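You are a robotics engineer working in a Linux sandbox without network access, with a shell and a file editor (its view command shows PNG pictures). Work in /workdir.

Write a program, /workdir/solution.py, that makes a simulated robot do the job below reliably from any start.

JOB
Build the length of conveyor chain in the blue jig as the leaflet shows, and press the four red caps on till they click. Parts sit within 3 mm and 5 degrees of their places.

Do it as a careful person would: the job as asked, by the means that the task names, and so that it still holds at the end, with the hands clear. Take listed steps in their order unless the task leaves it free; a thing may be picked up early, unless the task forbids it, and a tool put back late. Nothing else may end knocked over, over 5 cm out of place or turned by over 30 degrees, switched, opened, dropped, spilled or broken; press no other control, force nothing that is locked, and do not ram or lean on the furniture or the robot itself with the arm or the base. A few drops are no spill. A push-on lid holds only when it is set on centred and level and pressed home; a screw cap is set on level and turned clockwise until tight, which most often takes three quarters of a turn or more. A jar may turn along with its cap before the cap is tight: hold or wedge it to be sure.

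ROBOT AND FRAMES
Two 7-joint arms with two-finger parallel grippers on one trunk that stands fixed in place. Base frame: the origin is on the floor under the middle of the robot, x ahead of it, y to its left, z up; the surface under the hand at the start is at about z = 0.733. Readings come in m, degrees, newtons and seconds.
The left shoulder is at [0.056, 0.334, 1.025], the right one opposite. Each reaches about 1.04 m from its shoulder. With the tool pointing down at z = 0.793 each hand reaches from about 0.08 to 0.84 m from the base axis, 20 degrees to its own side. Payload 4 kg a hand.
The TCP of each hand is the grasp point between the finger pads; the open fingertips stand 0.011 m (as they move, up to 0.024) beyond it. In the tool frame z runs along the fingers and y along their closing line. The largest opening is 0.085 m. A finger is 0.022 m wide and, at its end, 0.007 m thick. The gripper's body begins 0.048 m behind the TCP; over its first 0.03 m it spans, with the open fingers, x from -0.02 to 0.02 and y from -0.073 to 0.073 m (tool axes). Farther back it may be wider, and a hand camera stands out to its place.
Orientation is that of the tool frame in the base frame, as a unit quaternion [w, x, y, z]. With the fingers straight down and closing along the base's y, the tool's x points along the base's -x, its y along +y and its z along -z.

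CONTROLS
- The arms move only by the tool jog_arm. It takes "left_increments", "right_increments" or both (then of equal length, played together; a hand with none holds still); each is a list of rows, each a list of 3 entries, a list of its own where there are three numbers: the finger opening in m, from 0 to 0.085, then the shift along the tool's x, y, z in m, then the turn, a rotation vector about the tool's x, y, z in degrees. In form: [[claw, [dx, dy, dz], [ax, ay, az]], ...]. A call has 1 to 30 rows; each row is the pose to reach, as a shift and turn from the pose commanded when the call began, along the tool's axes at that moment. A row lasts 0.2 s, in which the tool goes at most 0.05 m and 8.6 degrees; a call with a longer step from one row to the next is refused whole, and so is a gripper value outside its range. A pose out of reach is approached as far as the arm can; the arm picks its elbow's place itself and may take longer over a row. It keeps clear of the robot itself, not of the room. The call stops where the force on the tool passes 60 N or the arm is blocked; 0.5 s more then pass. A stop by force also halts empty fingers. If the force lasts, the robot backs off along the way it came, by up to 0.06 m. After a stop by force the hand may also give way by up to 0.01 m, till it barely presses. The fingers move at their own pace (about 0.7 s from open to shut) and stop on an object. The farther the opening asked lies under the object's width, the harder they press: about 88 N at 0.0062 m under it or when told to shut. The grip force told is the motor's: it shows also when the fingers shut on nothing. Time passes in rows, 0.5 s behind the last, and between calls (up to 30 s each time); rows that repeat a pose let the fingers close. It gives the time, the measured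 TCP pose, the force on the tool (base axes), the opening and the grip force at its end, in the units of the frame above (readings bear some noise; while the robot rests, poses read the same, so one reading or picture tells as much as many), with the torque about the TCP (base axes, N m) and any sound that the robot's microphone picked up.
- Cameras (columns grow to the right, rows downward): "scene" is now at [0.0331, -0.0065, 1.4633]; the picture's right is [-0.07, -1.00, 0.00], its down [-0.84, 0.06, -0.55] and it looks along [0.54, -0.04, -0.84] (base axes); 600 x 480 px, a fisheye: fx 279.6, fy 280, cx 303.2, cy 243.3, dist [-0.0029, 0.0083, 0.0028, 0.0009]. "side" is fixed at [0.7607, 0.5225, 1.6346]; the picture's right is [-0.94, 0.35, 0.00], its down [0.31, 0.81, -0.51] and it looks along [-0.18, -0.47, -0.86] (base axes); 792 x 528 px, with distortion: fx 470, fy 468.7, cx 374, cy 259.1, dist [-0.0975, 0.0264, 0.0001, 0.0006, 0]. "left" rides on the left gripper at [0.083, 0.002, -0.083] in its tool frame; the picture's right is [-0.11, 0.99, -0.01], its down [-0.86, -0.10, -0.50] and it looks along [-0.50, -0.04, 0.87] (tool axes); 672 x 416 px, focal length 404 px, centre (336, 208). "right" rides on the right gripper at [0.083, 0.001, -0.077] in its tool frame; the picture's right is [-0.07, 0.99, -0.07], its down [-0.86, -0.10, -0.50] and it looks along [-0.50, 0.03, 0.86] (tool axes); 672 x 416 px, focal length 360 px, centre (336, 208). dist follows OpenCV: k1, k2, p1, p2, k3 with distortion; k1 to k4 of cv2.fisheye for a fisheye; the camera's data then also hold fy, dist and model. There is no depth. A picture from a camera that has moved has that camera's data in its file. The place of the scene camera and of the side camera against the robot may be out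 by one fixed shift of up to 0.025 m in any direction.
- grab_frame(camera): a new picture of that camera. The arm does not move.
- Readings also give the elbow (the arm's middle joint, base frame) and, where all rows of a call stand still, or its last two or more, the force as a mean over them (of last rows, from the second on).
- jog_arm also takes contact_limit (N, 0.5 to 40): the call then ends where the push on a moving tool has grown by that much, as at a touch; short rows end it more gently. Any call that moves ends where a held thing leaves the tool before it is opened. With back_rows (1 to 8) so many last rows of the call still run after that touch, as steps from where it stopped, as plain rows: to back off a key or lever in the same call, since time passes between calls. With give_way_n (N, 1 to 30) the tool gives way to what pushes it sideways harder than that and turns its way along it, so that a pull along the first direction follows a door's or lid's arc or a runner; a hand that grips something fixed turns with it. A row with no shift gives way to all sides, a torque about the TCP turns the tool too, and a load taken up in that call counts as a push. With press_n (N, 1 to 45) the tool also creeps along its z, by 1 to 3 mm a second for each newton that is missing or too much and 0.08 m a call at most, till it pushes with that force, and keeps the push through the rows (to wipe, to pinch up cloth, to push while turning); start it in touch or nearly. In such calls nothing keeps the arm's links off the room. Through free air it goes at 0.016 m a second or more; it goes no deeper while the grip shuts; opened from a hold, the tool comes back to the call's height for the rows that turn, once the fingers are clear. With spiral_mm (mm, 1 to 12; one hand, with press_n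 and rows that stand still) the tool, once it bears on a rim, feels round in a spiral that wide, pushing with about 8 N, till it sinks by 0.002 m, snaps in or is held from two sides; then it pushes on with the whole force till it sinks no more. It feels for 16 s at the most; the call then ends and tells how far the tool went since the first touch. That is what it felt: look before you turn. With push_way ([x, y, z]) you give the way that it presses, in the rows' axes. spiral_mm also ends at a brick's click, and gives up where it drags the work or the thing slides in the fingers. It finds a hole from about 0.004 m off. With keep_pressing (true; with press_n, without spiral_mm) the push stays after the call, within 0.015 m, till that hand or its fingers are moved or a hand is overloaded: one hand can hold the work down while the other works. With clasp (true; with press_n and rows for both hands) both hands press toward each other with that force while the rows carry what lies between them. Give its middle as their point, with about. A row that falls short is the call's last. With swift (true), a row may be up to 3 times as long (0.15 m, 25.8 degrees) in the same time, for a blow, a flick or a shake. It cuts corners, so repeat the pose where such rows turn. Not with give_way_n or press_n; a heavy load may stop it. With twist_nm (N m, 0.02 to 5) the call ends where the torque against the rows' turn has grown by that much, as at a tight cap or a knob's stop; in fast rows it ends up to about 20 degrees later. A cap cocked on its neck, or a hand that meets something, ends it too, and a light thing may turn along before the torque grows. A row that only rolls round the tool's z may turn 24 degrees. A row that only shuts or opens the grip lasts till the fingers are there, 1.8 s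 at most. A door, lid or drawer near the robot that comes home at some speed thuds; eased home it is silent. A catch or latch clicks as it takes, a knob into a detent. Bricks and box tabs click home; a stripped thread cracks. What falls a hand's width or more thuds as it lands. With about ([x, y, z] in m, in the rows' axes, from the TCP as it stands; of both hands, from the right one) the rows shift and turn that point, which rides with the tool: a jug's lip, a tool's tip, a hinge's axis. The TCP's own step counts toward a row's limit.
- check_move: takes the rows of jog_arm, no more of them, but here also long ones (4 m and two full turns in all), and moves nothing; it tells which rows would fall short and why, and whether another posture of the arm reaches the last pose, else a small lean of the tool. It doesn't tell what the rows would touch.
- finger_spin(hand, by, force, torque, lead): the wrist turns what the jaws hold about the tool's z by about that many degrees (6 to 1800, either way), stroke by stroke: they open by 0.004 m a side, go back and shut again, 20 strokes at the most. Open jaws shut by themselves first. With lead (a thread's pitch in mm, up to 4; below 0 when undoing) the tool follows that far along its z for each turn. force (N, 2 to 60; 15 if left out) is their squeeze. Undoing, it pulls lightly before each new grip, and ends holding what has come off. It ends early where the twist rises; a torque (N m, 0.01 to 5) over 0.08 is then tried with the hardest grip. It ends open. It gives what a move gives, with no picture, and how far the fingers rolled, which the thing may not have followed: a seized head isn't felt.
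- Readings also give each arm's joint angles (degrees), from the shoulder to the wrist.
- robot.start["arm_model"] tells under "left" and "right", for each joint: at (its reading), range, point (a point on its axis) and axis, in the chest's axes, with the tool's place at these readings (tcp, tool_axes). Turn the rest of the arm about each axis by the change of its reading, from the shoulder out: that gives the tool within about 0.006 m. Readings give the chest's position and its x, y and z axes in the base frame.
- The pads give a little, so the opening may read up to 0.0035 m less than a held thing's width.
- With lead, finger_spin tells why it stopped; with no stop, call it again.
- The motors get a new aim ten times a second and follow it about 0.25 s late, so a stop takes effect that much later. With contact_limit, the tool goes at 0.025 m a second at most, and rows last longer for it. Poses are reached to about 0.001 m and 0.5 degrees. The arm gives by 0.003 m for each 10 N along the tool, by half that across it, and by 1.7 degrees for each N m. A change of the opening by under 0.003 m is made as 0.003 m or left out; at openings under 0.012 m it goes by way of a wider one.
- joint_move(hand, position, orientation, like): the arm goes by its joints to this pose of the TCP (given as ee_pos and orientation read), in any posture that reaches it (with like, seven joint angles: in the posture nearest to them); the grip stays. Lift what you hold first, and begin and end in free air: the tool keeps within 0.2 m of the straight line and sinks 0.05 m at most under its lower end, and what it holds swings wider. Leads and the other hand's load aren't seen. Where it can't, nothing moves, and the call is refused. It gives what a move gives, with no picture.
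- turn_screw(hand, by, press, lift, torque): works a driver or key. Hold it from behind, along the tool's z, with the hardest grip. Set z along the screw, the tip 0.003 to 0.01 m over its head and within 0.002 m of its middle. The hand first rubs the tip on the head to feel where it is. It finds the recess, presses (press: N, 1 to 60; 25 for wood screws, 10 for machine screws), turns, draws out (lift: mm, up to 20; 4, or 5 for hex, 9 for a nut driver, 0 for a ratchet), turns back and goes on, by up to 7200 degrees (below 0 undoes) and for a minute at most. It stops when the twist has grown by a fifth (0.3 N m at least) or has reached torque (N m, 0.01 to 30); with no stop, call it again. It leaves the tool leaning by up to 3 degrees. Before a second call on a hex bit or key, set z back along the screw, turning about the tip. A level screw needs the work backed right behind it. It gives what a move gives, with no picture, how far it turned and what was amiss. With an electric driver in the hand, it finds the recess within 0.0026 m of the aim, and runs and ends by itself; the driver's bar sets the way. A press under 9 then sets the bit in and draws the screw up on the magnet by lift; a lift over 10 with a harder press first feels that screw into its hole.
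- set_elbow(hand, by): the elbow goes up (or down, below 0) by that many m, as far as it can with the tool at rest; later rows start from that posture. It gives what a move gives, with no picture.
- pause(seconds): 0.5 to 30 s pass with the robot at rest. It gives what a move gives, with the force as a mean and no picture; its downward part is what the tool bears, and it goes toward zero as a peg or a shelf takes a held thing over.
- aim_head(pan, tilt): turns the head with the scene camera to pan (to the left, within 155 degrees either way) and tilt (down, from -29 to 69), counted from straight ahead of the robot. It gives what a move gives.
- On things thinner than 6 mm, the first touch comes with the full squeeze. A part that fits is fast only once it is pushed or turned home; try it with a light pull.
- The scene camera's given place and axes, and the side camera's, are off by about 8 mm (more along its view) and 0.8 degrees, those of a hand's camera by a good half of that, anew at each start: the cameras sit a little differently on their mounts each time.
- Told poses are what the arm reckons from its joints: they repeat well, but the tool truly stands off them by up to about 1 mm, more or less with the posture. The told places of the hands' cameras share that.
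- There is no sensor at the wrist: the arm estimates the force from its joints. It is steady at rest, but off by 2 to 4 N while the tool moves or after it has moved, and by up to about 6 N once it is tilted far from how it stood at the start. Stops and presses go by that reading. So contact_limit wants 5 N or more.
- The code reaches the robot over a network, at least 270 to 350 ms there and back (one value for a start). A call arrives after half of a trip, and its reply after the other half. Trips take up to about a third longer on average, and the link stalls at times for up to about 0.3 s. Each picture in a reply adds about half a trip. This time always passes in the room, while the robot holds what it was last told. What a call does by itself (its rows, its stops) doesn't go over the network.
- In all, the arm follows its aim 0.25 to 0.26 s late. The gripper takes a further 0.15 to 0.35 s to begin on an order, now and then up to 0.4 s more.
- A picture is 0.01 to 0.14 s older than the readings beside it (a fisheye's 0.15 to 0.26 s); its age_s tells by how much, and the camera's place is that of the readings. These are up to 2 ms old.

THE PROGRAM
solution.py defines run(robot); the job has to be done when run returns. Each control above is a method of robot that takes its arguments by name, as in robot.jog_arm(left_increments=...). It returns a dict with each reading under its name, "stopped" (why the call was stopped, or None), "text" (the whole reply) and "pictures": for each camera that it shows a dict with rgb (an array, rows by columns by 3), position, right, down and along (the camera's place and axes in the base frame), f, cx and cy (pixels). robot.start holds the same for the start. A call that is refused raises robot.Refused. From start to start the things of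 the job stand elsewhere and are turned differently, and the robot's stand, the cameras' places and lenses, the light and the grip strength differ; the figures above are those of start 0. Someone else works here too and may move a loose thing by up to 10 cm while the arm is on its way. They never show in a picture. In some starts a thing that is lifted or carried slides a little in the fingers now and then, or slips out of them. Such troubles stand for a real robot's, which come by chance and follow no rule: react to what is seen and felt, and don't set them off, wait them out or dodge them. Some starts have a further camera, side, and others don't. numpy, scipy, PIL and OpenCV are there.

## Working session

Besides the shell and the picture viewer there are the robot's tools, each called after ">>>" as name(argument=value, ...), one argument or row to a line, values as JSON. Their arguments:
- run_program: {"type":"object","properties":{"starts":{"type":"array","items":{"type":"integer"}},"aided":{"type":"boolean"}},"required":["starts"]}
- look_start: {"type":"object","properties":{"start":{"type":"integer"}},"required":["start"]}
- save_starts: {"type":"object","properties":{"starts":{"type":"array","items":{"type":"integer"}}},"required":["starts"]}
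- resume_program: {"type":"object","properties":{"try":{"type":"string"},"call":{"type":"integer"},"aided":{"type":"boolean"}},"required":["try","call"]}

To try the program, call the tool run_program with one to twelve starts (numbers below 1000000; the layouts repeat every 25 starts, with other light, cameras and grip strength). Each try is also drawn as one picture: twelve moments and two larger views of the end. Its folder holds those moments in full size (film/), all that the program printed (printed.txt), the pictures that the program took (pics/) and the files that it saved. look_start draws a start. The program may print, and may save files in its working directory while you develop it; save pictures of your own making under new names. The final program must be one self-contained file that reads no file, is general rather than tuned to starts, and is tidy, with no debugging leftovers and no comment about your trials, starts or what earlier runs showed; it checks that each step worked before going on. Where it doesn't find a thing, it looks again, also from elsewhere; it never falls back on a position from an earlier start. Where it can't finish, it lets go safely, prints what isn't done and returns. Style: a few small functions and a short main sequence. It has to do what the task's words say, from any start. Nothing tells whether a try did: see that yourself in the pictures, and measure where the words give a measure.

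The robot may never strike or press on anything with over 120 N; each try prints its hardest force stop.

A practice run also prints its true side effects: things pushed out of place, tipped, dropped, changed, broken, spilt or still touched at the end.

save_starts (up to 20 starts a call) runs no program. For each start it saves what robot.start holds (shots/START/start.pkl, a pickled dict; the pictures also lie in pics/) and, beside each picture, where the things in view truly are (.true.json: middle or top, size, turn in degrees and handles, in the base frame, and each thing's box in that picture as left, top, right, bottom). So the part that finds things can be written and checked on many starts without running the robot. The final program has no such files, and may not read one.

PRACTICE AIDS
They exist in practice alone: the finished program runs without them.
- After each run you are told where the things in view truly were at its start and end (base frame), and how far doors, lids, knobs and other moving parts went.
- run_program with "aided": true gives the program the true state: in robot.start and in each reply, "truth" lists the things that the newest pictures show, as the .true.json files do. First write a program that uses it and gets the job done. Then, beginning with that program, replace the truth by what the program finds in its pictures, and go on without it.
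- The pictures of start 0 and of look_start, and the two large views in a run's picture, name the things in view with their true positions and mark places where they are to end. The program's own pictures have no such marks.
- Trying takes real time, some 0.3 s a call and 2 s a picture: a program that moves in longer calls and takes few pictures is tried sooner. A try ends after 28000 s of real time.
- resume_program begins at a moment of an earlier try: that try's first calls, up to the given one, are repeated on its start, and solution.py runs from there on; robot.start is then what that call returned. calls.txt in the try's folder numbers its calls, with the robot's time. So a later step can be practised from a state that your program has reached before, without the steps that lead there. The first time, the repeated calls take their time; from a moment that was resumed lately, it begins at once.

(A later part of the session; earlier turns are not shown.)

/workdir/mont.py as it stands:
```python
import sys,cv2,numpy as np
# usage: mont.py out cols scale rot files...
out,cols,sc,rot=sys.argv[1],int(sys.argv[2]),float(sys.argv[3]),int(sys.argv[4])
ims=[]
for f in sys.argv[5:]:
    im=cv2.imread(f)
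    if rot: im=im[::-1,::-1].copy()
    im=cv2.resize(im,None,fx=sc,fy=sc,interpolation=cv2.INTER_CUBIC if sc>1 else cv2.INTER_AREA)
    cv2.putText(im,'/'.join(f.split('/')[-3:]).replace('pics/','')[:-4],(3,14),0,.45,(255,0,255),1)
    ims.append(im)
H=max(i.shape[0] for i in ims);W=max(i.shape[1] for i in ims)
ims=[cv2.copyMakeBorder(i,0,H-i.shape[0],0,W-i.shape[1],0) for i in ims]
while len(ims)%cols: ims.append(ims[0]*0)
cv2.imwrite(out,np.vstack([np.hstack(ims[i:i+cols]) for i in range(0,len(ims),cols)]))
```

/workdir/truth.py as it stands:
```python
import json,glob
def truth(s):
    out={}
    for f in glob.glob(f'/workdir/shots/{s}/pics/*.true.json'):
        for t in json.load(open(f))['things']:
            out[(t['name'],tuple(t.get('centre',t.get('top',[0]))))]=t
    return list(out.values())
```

```bash
cd /workdir; cat > cam0.py <<'E'
import numpy as np,cv2,pickle
def proj(c,P):
    d=np.asarray(P)-c['position'];x,y,z=d@c['right'],d@c['down'],d@c['along']
    z=np.maximum(z,1e-3);x,y=x/z,y/z;m=c.get('model')
    if m=='fisheye':
        r=np.hypot(x,y)+1e-9;t=np.arctan(r);k=c['dist'];g=t*(1+k[0]*t**2+k[1]*t**4+k[2]*t**6+k[3]*t**8)/r;x,y=x*g,y*g
    elif m=='radial':
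        k=c['dist'];r2=x*x+y*y;g=1+k[0]*r2+k[1]*r2*r2
        x,y=x*g+2*k[2]*x*y+k[3]*(r2+2*x*x),y*g+k[2]*(r2+2*y*y)+2*k[3]*x*y
    return np.stack([c['f']*x+c['cx'],c.get('fy',c['f'])*y+c['cy']],-1)
def top(c,z,x0=1.2,x1=.2,y0=.6,y1=-.75,res=.002):
    X,Y=np.meshgrid(np.arange(x0,x1,-res),np.arange(y0,y1,-res),indexing='ij')
    uv=proj(c,np.stack([X,Y,X*0+z],-1)).astype(np.float32)
    return cv2.remap(c['rgb'][...,::-1],uv[...,0],uv[...,1],cv2.INTER_CUBIC)
E
python3 -c "
from cam0 import *
from truth import *
for a,b in((0,25),(1,26),(9,1009)): print([t['centre'] for t in truth(a)[:3]],[t['centre'] for t in truth(b)[:3]],truth(a)[0]['size'],truth(b)[0]['size'])
ims=[]
for s in range(25):
    d=pickle.load(open(f'shots/{s}/start.pkl','rb'));z=min(t['foot_top_z'][0] for t in truth(s))
    res=.0028
    im=top(d['pictures']['side'],z,res=res)
    for y in(.334,-.334): cv2.circle(im,(int((.6-y)/res),int((1.2-.056)/res)),int(.72/res),(0,255,0),1)
    cv2.line(im,(int((.6+.334)/res),0),(int((.6+.334)/res),999),(255,0,0))
    cv2.putText(im,str(s),(5,30),0,1,(0,255,255),2);ims.append(im)
    print(s,[ (k,v['f'],v['rgb'].shape[:2],v.get('model')) for k,v in d['pictures'].items() if k!='side'],d['left_ee_pos'],d['right_ee_pos'],d['right_elbow']) if s<8 else 0
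ims+=[ims[0]*0]*3
for k in range(2):
    r=range(0,16,4) if k==0 else range(16,28,4)
    cv2.imwrite(f'v/top{k}.png',np.vstack([np.hstack(ims[i:i+4]) for i in r]))
"
```

```text
[[0.659, 0.066, 0.755], [0.484, 0.171, 0.755], [0.42, 0.002, 0.745]] [[0.659, 0.066, 0.755], [0.484, 0.171, 0.755], [0.42, 0.002, 0.745]] [0.077, 0.029, 0.044] [0.077, 0.029, 0.044]
[[0.578, 0.193, 0.749], [0.665, 0.178, 0.749], [0.536, 0.055, 0.738]] [[0.578, 0.193, 0.749], [0.665, 0.178, 0.749], [0.536, 0.055, 0.738]] [0.084, 0.031, 0.047] [0.084, 0.031, 0.047]
[[0.595, 0.184, 0.755], [0.462, -0.107, 0.755], [0.568, 0.289, 0.744]] [[0.595, 0.184, 0.755], [0.462, -0.107, 0.755], [0.568, 0.289, 0.744]] [0.087, 0.032, 0.049] [0.087, 0.032, 0.049]
0 [('scene', 279.6, (480, 600), 'fisheye'), ('right', 360.3, (416, 672), None), ('left', 404.1, (416, 672), None)] [0.4491, 0.3056, 1.0785] [0.5102, -0.185, 1.0367] [0.2551, -0.3629, 1.396]
1 [('scene', 315.6, (480, 600), 'fisheye'), ('right', 407.1, (416, 672), None), ('left', 381.8, (416, 672), None)] [0.4998, 0.2136, 1.0017] [0.422, -0.1829, 1.079] [0.1811, -0.3831, 1.424]
2 [('scene', 307.8, (480, 600), 'fisheye'), ('right', 388.0, (416, 672), None), ('left', 414.2, (416, 672), None)] [0.5254, 0.1388, 1.0127] [0.4958, -0.222, 1.0082] [0.2489, -0.401, 1.3938]
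3 [('scene', 310.6, (480, 600), 'fisheye'), ('right', 400.1, (416, 672), None), ('left', 427.8, (416, 672), None)] [0.508, 0.1928, 1.01] [0.5056, -0.1991, 1.0279] [0.2731, -0.407, 1.3801]
4 [('scene', 290.2, (480, 600), 'fisheye'), ('right', 418.6, (416, 672), None), ('left', 431.8, (416, 672), None)] [0.5653, 0.2636, 0.9741] [0.5102, -0.1871, 1.015] [0.264, -0.371, 1.3909]
5 [('scene', 301.9, (480, 600), 'fisheye'), ('right', 364.2, (416, 672), None), ('left', 368.2, (416, 672), None)] [0.5114, 0.1826, 1.0417] [0.5203, -0.1576, 0.9828] [0.2882, -0.351, 1.3778]
6 [('scene', 296.3, (480, 600), 'fisheye'), ('right', 344.0, (416, 672), None), ('left', 407.5, (416, 672), None)] [0.5323, 0.1089, 0.9898] [0.5149, -0.3582, 0.997] [0.2522, -0.1996, 1.3762]
7 [('scene', 281.2, (480, 600), 'fisheye'), ('right', 364.8, (416, 672), None), ('left', 373.6, (416, 672), None)] [0.5055, 0.3475, 1.0418] [0.4507, -0.0892, 1.035] [0.225, -0.2969, 1.41]
```

View /workdir/v/top0.png

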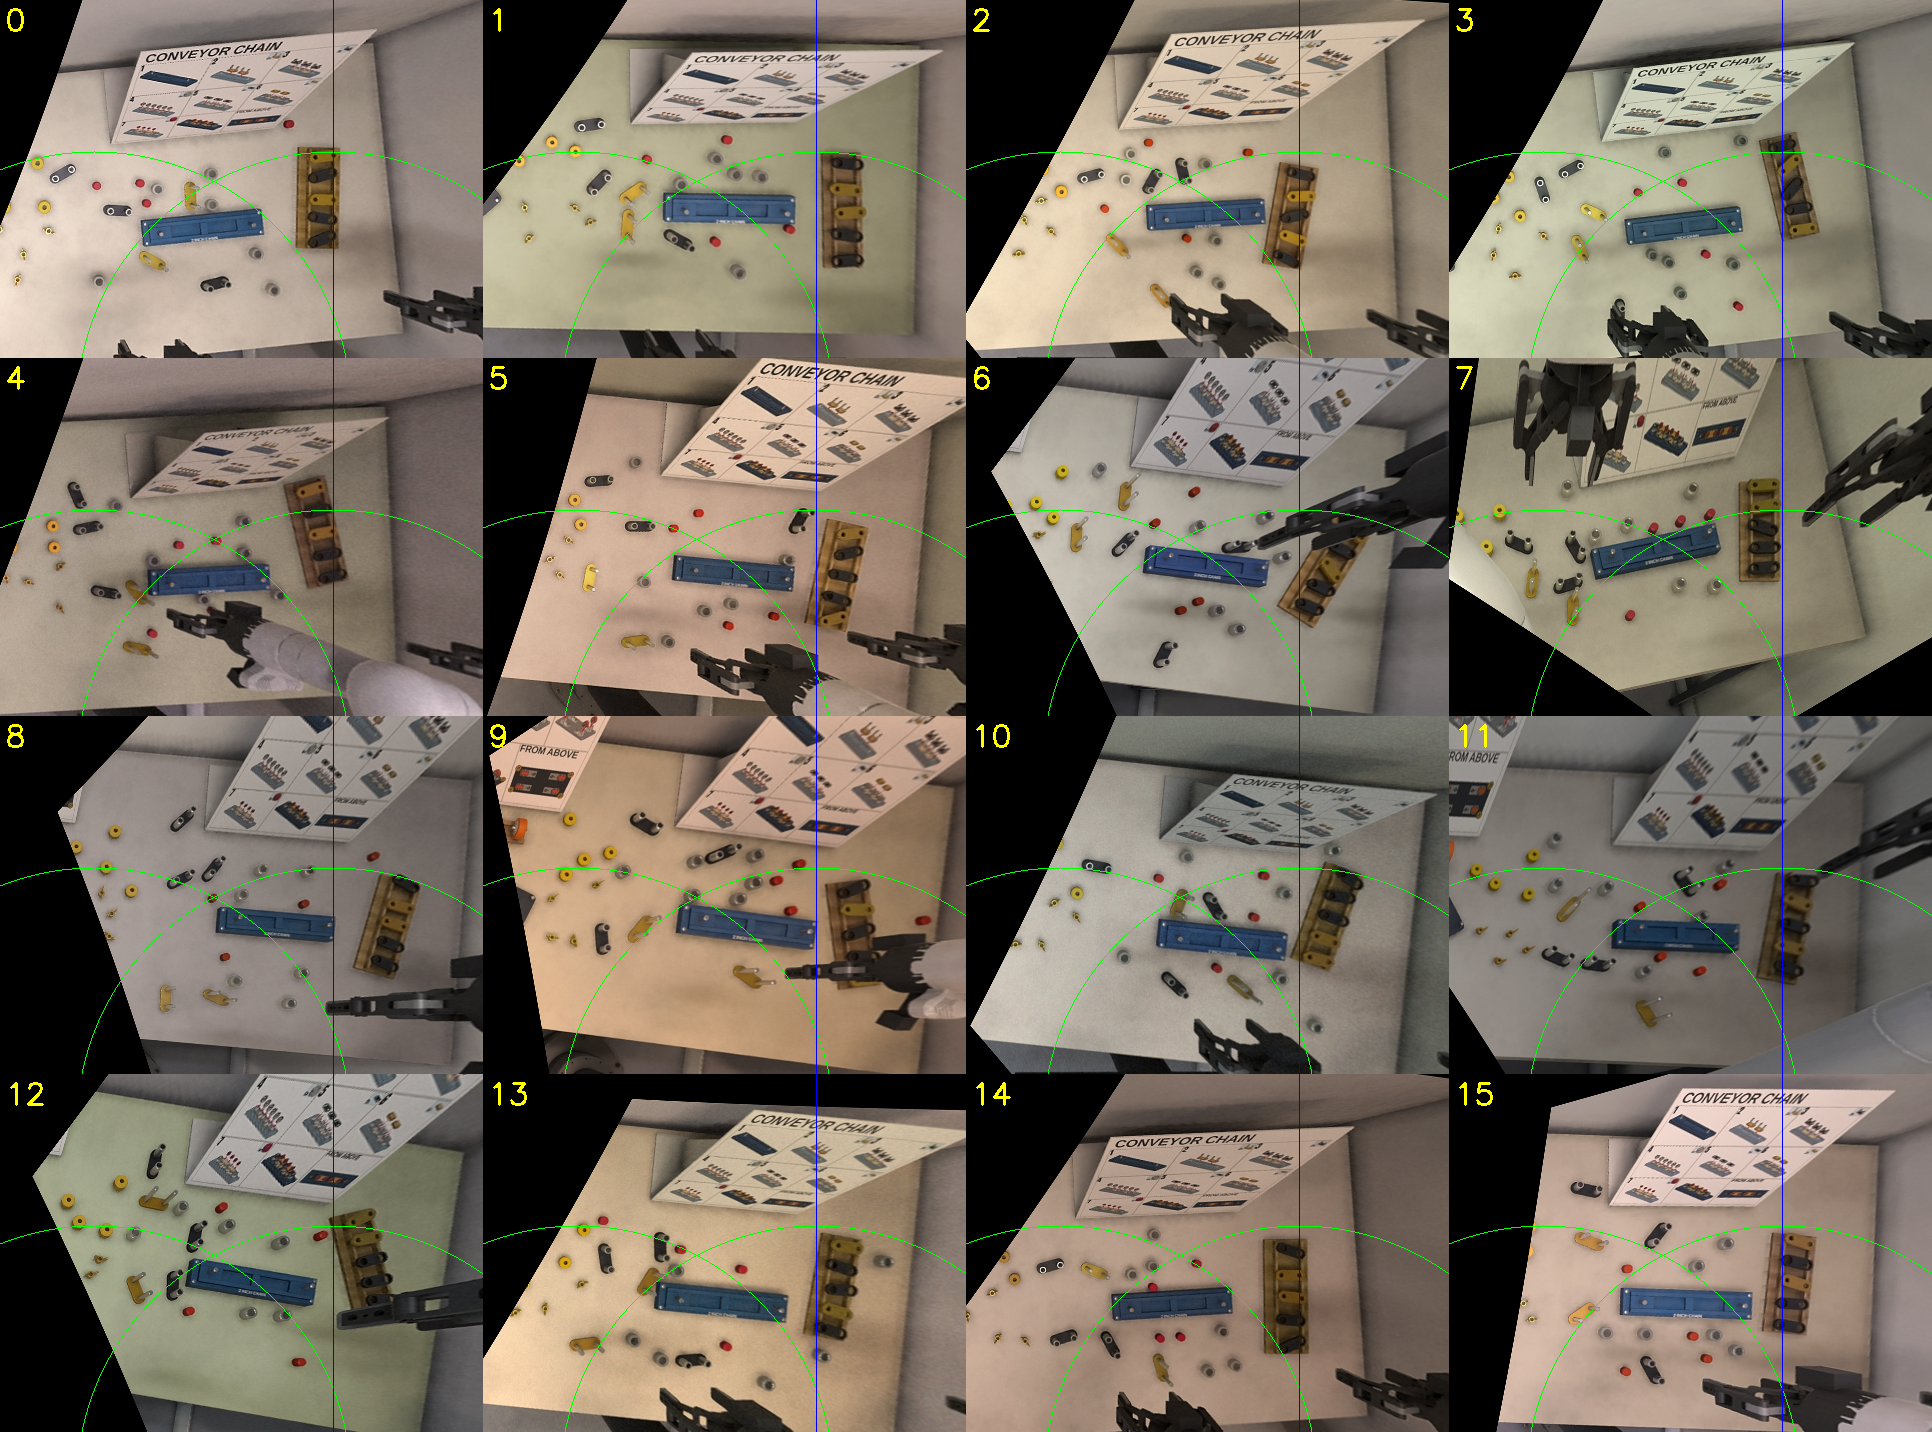

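View /workdir/v/top1.png

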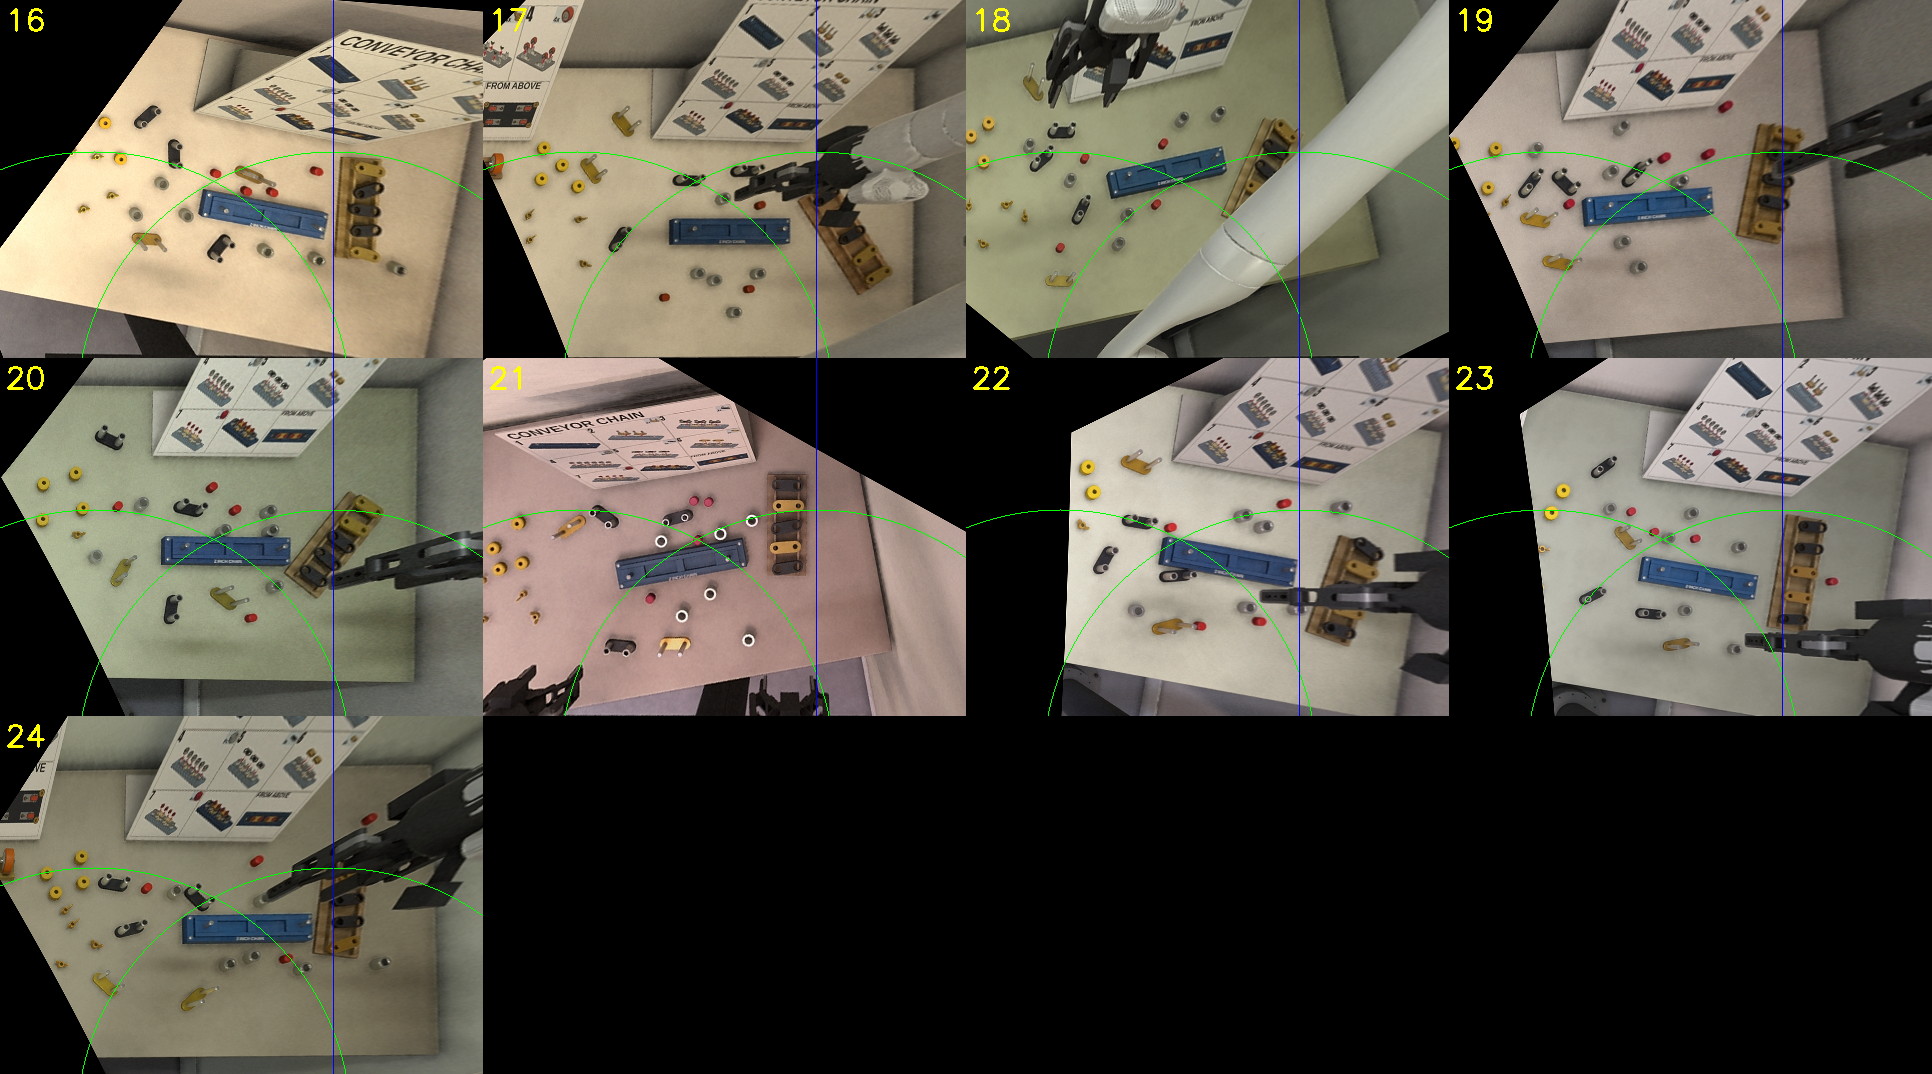

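```bash
cd /workdir
cat > base_explore.py <<'E'
import numpy as np, pickle, cv2
from scipy.spatial.transform import Rotation as Rot
R0=Rot.from_euler('x',180,degrees=True)
def ori(yaw,lean=(0,0)):
    return Rot.from_rotvec([lean[1],-lean[0],0],degrees=True)*Rot.from_euler('z',yaw,degrees=True)*R0
LOG=[]
class Arm:
    def __init__(s,robot,side):
        s.r=robot;s.side=side;s.S=np.array([.06,.33 if side=='left' else -.33,1.025]);s.gap=0.085;s.take(robot.start)
    def take(s,o):
        s.o=o;s.p=np.array(o[s.side+'_ee_pos']);w,x,y,z=o[s.side+'_orientation'];s.R=Rot.from_quat([x,y,z,w]);s.F=np.array(o[s.side+'_ft_force'])
        s.q=o[s.side+'_joint angles']
        zz=s.R.apply([0,0,1]);t=np.degrees(np.arccos(-zz[2]));s.lean=zz[:2]/(np.hypot(*zz[:2])+1e-9)*t
        xx=(ori(0,s.lean)*R0.inv()).inv().apply(s.R.apply([1,0,0]));yaw=np.degrees(np.arctan2(xx[1],xx[0]))
        ref=s.q[6]*(1 if s.side=='right' else -1)
        s.yaw=ref+(yaw-ref+180)%360-180
        return o
    def go(s,p=None,yaw=None,lean=None,gap=None,step=0.04,hold=0,**kw):
        p=s.p if p is None else np.array(p,float);yaw=s.yaw if yaw is None else yaw;lean=s.lean if lean is None else np.array(lean,float)
        if gap is not None:s.gap=gap
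        while True:
            n=max(1,int(np.ceil(max(np.linalg.norm(p-s.p)/step,(abs(yaw-s.yaw)+np.linalg.norm(lean-s.lean))/8.))))
            m=min(n,30-hold);rows=[]
            for i in range(m):
                f=(i+1)/n
                rows.append([s.gap,list(s.R.inv().apply((p-s.p)*f)),list((s.R.inv()*ori(s.yaw+f*(yaw-s.yaw),s.lean+f*(lean-s.lean))).as_rotvec(degrees=True))])
            rows+=[rows[-1]]*hold
            o=s.take(s.r.jog_arm(**{s.side+'_increments':rows},**kw))
            if o['stopped']: print('STOP',o['stopped']);break
            if m==n:break
        s.say(p,ori(yaw,lean));return o
    def say(s,p,R):
        o=s.o
        ex=[l for l in o['text'].split('\n') if not l.startswith(('left_','right_','clock','chest','head','left joints','right joints'))]
        print(s.side[0],o['clock'],np.round(s.p,3),round(s.yaw),np.round(s.lean),'err',np.round((s.p-p)*1000,1),np.round((s.R*R.inv()).as_rotvec(degrees=True),1),'F',s.F,'q',np.round(s.q).astype(int),'E',np.round(o[s.side+'_elbow'],2),*ex)
    def pic(s,tag=''):
        o=s.take(s.r.grab_frame(camera=s.side));c=o['pictures'][s.side]
        LOG.append(dict(c,side=s.side,p=s.p,quat=s.R.as_quat(),gap=o[s.side+'_finger_gap'],tag=tag,q=s.q));return c
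    def look(s,target,dist,yaw=0,tilt=0,tag='',gap=None,lean=None):
        if lean is None: lean=tilt*np.array([np.cos(np.radians(yaw)),np.sin(np.radians(yaw))])
        R=ori(yaw,lean);al=R.apply([-.5,0,.866]);c=np.array(target)-al*dist
        p=c-R.apply([.083,0,-.08]);w=p-R.apply([0,0,.31])
        if np.linalg.norm(w-s.S)>.725 or p[2]<.81: print('skip',tag,np.linalg.norm(w-s.S),p);return
        s.go(p,yaw,lean,gap,hold=3 if gap is not None else 0);return s.pic(tag)
E
cat base_explore.py > solution.py; cat >> solution.py <<'E'
def run(robot):
    L=Arm(robot,'left');R=Arm(robot,'right')
    J=np.array([.605,-.092,.755]);Y=np.array([0,1.,0])
    try:
        L.go([.4,.4,1.0])
        R.go([.5,-.2,1.0])
        for A,sg in((R,-1),(L,1)):
            A.look(J+[-.1,sg*.2,0],.38,0,30,'survey')
            A.look(J+[.15,sg*.2,0],.38,0,35,'survey')
            A.look(J+[-.03,0,0],.3,0,30,'jig')
            A.look(J+[-.02,0,0],.21,0,35,'jig')
            A.look(J+[-.03,0,0],.21,0,55,'jig')
            A.look(J+[-.04,sg*.08,0],.2,0,12,'jig')
            A.look(J+Y*sg*.1,.2,-sg*80,20,'jig',gap=.06)
            A.look(J+Y*sg*.12,.2,sg*70,-20,'jig',gap=.03)
            A.look(J+Y*sg*.08,.2,-sg*45,30,'jig',gap=.0)
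            A.go(gap=.085,hold=3)
            if A is R:
                for t,tag in(([.51,-.465,.75],'roller'),([.79,-.12,.75],'cap'),([.64,-.35,.755],'rack'),([.52,-.09,.75],'roller')):
                    for yaw,tilt in((0,30),(0,55),(70,10)):
                        A.look(np.array(t)+[-.02,0,0],.2,yaw,tilt,tag)
                p=np.array([.55,-.2,.87]);A.go(p,90,(0,0));A.go(p,90,(0,0))
                for d in([0,0,-.02],[0,0,-.02],[.001,0,-.02],[.001,0,-.02],[0,.001,-.02],[0,0,-.02],[0,0,-.025],[0,0,-.04],[0,0,0]):
                    A.go(p+d,90,(0,0),step=.01)
                print(robot.check_move(right_increments=[[.08,[0,.1,0],[0,0,0]],[.08,[0,.5,0],[0,0,0]]]))
                A.go([.5,-.05,.83],30,(30,17));A.go([.85,-.3,.85],0,(35,0));A.go([.45,0,.83],40,(27,22));A.go([.35,-.3,.83],40,(0,0));A.go([.6,0,.83],90,(0,0))
                A.take(robot.set_elbow(hand='right',by=.05));A.say(A.p,A.R)
                A.go([.35,-.35,1.0],40,(0,0))
            else:
                for t in robot.start['truth']:
                    if t['name'] in('pin link','bush link') and t['centre'][0]<.7:
                        for yaw,tilt in((0,30),(-30,55),(-90,0)):
                            A.look(np.array(t['centre'])+[-.02,0,0],.21,yaw,tilt,t['name'])
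    finally:
        pickle.dump(LOG,open('log.pkl','wb'))
E
```

```text
(no output)
```

>>> run_program(
  starts=[24],
  aided=true,
)

```text
start 24: the program crashed; ended at 11 s after 4 calls; force stops 0; side effects: none; picture: runs/006_start24/film.png
truly, at the start (base frame, m): pin link middle [0.456, 0.333, 0.762], turned -133.0 degrees; pin link middle [0.416, 0.092, 0.762], turned 133.0 degrees; bush link middle [0.692, 0.083, 0.752], turned -135.0 degrees; bush link middle [0.607, 0.267, 0.752], turned -76.0 degrees; bush link middle [0.733, 0.312, 0.752], turned 80.0 degrees; chain roller middle [0.53, -0.059, 0.747], turned 10.0 degrees; chain roller middle [0.508, 0.006, 0.747], turned -134.0 degrees; chain roller middle [0.707, 0.147, 0.747], turned -156.0 degrees; chain roller middle [0.497, -0.195, 0.747], turned 91.0 degrees; chain roller middle [0.512, -0.402, 0.747], turned -60.0 degrees; chain roller middle [0.684, -0.089, 0.747], turned -172.0 degrees; inner plate middle [0.679, -0.305, 0.756], turned 96.0 degrees; inner plate middle [0.619, -0.304, 0.756], turned 92.0 degrees; inner plate middle [0.794, -0.325, 0.756], turned -91.0 degrees; outer plate middle [0.737, -0.32, 0.756], turned -102.0 degrees; outer plate middle [0.558, -0.293, 0.756], turned -72.0 degrees
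truly, at the end (base frame, m): pin link middle [0.456, 0.333, 0.762], turned -133.0 degrees; pin link middle [0.416, 0.092, 0.762], turned 133.0 degrees; bush link middle [0.692, 0.083, 0.752], turned -135.0 degrees; bush link middle [0.607, 0.267, 0.752], turned -76.0 degrees; bush link middle [0.733, 0.312, 0.752], turned 80.0 degrees; chain roller middle [0.53, -0.059, 0.747], turned 10.0 degrees; chain roller middle [0.508, 0.006, 0.747], turned -134.0 degrees; chain roller middle [0.707, 0.147, 0.747], turned -156.0 degrees; chain roller middle [0.497, -0.195, 0.747], turned 91.0 degrees; chain roller middle [0.512, -0.402, 0.747], turned -60.0 degrees; chain roller middle [0.684, -0.089, 0.747], turned -172.0 degrees; inner plate middle [0.679, -0.305, 0.756], turned 96.0 degrees; inner plate middle [0.619, -0.304, 0.756], turned 92.0 degrees; inner plate middle [0.794, -0.325, 0.756], turned -91.0 degrees; outer plate middle [0.737, -0.32, 0.756], turned -102.0 degrees; outer plate middle [0.558, -0.293, 0.756], turned -72.0 degrees
l 2.3 [0.4 0.4 1. ] -180 [ 0. -0.] err [-0.4 -0.3  0.1] [-0.1 -0.  -0. ] F [ 0.5 -2.   1.3] q [-59  16 -58 105  15  67 176] E [0.11 0.43 1.43]
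r 4.0 [ 0.5 -0.2  1. ] 180 [ 0. -0.] err [-0.3 -0.2 -0.5] [-0.1  0.   0.1] F [-0.9 -0.4  0.3] q [-20  36 -62  85  32  78 136] E [ 0.28 -0.42  1.37]
r 10.3 [ 0.473 -0.293  1.025] 0 [30.  0.] err [-0.3 -0.7  0.5] [ 0.1  0.1 -0.1] F [ 0.5  0.6 -0.8] q [-22  -1 -29 120   5  32 -11] E [ 0.05 -0.33  1.44]
Traceback (most recent call last):
  File "solution.py", line 52, in run
    A.look(J+[-.1,sg*.2,0],.38,0,30,'survey')
    ~~~~~~^^^^^^^^^^^^^^^^^^^^^^^^^^^^^^^^^^^
  File "solution.py", line 44, in look
    s.go(p,yaw,lean,gap,hold=3 if gap is not None else 0);return s.pic(tag)
                                                                 ~~~~~^^^^^
  File "solution.py", line 37, in pic
    o=s.take(s.r.grab_frame(camera=s.side));c=o['pictures'][s.side]
  File "solution.py", line 11, in take
    s.o=o;s.p=np.array(o[s.side+'_ee_pos']);w,x,y,z=o[s.side+'_orientation'];s.R=Rot.from_quat([x,y,z,w]);s.F=np.array(o[s.side+'_ft_force'])
                       ~^^^^^^^^^^^^^^^^^^
KeyError: 'right_ee_pos'
```

```bash
cd /workdir; for f in base_explore.py solution.py; do sed -i "s/o=s.take(s.r.grab_frame(camera=s.side));c=o\['pictures'\]\[s.side\]/c=s.r.grab_frame(camera=s.side)['pictures'][s.side];p0=s.p;o=s.take(s.r.pause(seconds=.5));print('  drift',np.round((s.p-p0)*1e3,1),np.round(s.R.inv().apply(c['position']-s.p)*1e3,1))/" $f; done
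```

```text
(no output)
```

>>> run_program(
  starts=[24],
  aided=true,
)

```text
start 24: the program ran to its end; ended at 297 s after 153 calls; force stops 0; side effects: none; picture: runs/007_start24/film.png
truly, at the start (base frame, m): pin link middle [0.456, 0.333, 0.762], turned -133.0 degrees; pin link middle [0.416, 0.092, 0.762], turned 133.0 degrees; bush link middle [0.692, 0.083, 0.752], turned -135.0 degrees; bush link middle [0.607, 0.267, 0.752], turned -76.0 degrees; bush link middle [0.733, 0.312, 0.752], turned 80.0 degrees; chain roller middle [0.53, -0.059, 0.747], turned 10.0 degrees; chain roller middle [0.508, 0.006, 0.747], turned -134.0 degrees; chain roller middle [0.707, 0.147, 0.747], turned -156.0 degrees; chain roller middle [0.497, -0.195, 0.747], turned 91.0 degrees; chain roller middle [0.512, -0.402, 0.747], turned -60.0 degrees; chain roller middle [0.684, -0.089, 0.747], turned -172.0 degrees; inner plate middle [0.679, -0.305, 0.756], turned 96.0 degrees; inner plate middle [0.619, -0.304, 0.756], turned 92.0 degrees; inner plate middle [0.794, -0.325, 0.756], turned -91.0 degrees; outer plate middle [0.737, -0.32, 0.756], turned -102.0 degrees; outer plate middle [0.558, -0.293, 0.756], turned -72.0 degrees
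truly, at the end (base frame, m): pin link middle [0.456, 0.333, 0.762], turned -133.0 degrees; pin link middle [0.416, 0.092, 0.762], turned 133.0 degrees; bush link middle [0.692, 0.083, 0.752], turned -135.0 degrees; bush link middle [0.607, 0.267, 0.752], turned -76.0 degrees; bush link middle [0.733, 0.312, 0.752], turned 80.0 degrees; chain roller middle [0.53, -0.059, 0.747], turned 10.0 degrees; chain roller middle [0.508, 0.006, 0.747], turned -134.0 degrees; chain roller middle [0.707, 0.147, 0.747], turned -156.0 degrees; chain roller middle [0.497, -0.195, 0.747], turned 91.0 degrees; chain roller middle [0.512, -0.402, 0.747], turned -60.0 degrees; chain roller middle [0.684, -0.089, 0.747], turned -172.0 degrees; inner plate middle [0.679, -0.305, 0.756], turned 96.0 degrees; inner plate middle [0.619, -0.304, 0.756], turned 92.0 degrees; inner plate middle [0.794, -0.325, 0.756], turned -91.0 degrees; outer plate middle [0.737, -0.32, 0.756], turned -102.0 degrees; outer plate middle [0.558, -0.293, 0.756], turned -72.0 degrees
363 0.091 0.86 ] 0 [30.  0.] err [-0.7 -0.6 -1.3] [ 0.4 -0.3 -0. ] F [ 2.3 -0.8  0.7] q [  32   26  -34  134   82   41 -134] E [0.22 0.24 1.4 ] hardest press of base, trunk or arm so far: 62 N stops so far: 2
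  drift [-0.1  0.4 -0.1] [ 76.8   2.8 -81.3]
l 243.4 [0.355 0.103 0.854] -9 [35. -8.] err [ 20.5 -24.6  15.5] [ 4.5 18.9 20.2] F [ 1.9 -1.4  0.9] q [  26   30  -42  145  108   48 -154] E [0.25 0.25 1.39] left hand out of reach, approached as far as the arm can: row 3 (row 3: joint 4 at its end (1 is at the shoulder); short by 0.005 m and 4.0 degrees) hardest press of base, trunk or arm so far: 62 N stops so far: 2
  drift [ 0.  -0.3  0.2] [ 77.2   2.8 -81.3]
l 249.4 [0.396 0.07  0.864] -90 [-0. -0.] err [-0.2 -0.1 -0.4] [-0.3  0.2 -0. ] F [-0.3 -0.7  0.9] q [ -4  50 -70 105  52  66   5] E [0.38 0.36 1.3 ] hardest press of base, trunk or arm so far: 62 N stops so far: 2
  drift [0.1 0.1 0.3] [ 76.6   2.1 -81.4]
l 255.5 [0.64  0.082 0.852] 0 [30.  0.] err [-0.  -1.   0.6] [-0.  -0.1  0.1] F [-0.4 -1.3  1. ] q [  8  47 -36  94  74  41 -87] E [0.36 0.29 1.32] hardest press of base, trunk or arm so far: 62 N stops so far: 2
  drift [ 0.1  1.3 -0.6] [ 76.6   2.7 -80.9]
l 260.3 [0.61  0.119 0.828] -30 [ 48. -27.] err [-0.4  0.3 -0.1] [-0.1  0.2  0.2] F [ 1.9 -2.2  0. ] q [ -21   62  -52  126  164   48 -124] E [0.4  0.47 1.23] hardest press of base, trunk or arm so far: 62 N stops so far: 2
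  drift [ 0.7  0.1 -0.3] [ 76.9   2.6 -81.2]
l 266.2 [0.672 0.062 0.854] 269 [-0.  0.] err [-0.4  0.5 -0.4] [ 0.2  0.2 -0.6] F [-0.3 -2.1  1. ] q [  33   61   30   45  154  -79 -102] E [0.37 0.13 1.23] hardest press of base, trunk or arm so far: 62 N stops so far: 2
  drift [-0.2 -1.1  0.5] [ 76.7   2.6 -81. ]
l 284.4 [0.554 0.268 0.851] 0 [30. -0.] err [-0.7  0.7 -0.5] [-0.2 -0.1 -0.2] F [ 2.2 -1.9  0. ] q [ 48  37  54 125  84 -25 -99] E [0.24 0.14 1.36] hardest press of base, trunk or arm so far: 62 N stops so far: 2
  drift [ 0.2 -0.3  0. ] [ 76.8   2.5 -81.5]
l 288.9 [0.526 0.302 0.829] -30 [ 48. -27.] err [ 0.5 -0.8  0.8] [0.2 0.1 0.3] F [ 2.7 -1.5  0.1] q [ 15  58  53 142  58 -94 -20] E [0.41 0.24 1.24] hardest press of base, trunk or arm so far: 62 N stops so far: 2
  drift [ 0.   0.2 -0.3] [ 76.9   2.7 -81.6]
l 294.6 [0.586 0.246 0.854] -90 [ 0. -0.] err [-0.6  1.1 -0.4] [-0.2 -0.3 -0.1] F [ 0.2 -1.2 -0.1] q [ 44  58  71  86 124 -76 -58] E [0.33 0.09 1.24] hardest press of base, trunk or arm so far: 62 N stops so far: 2
  drift [-0.3  0.   1.2] [ 76.8   2.4 -80.9]
```

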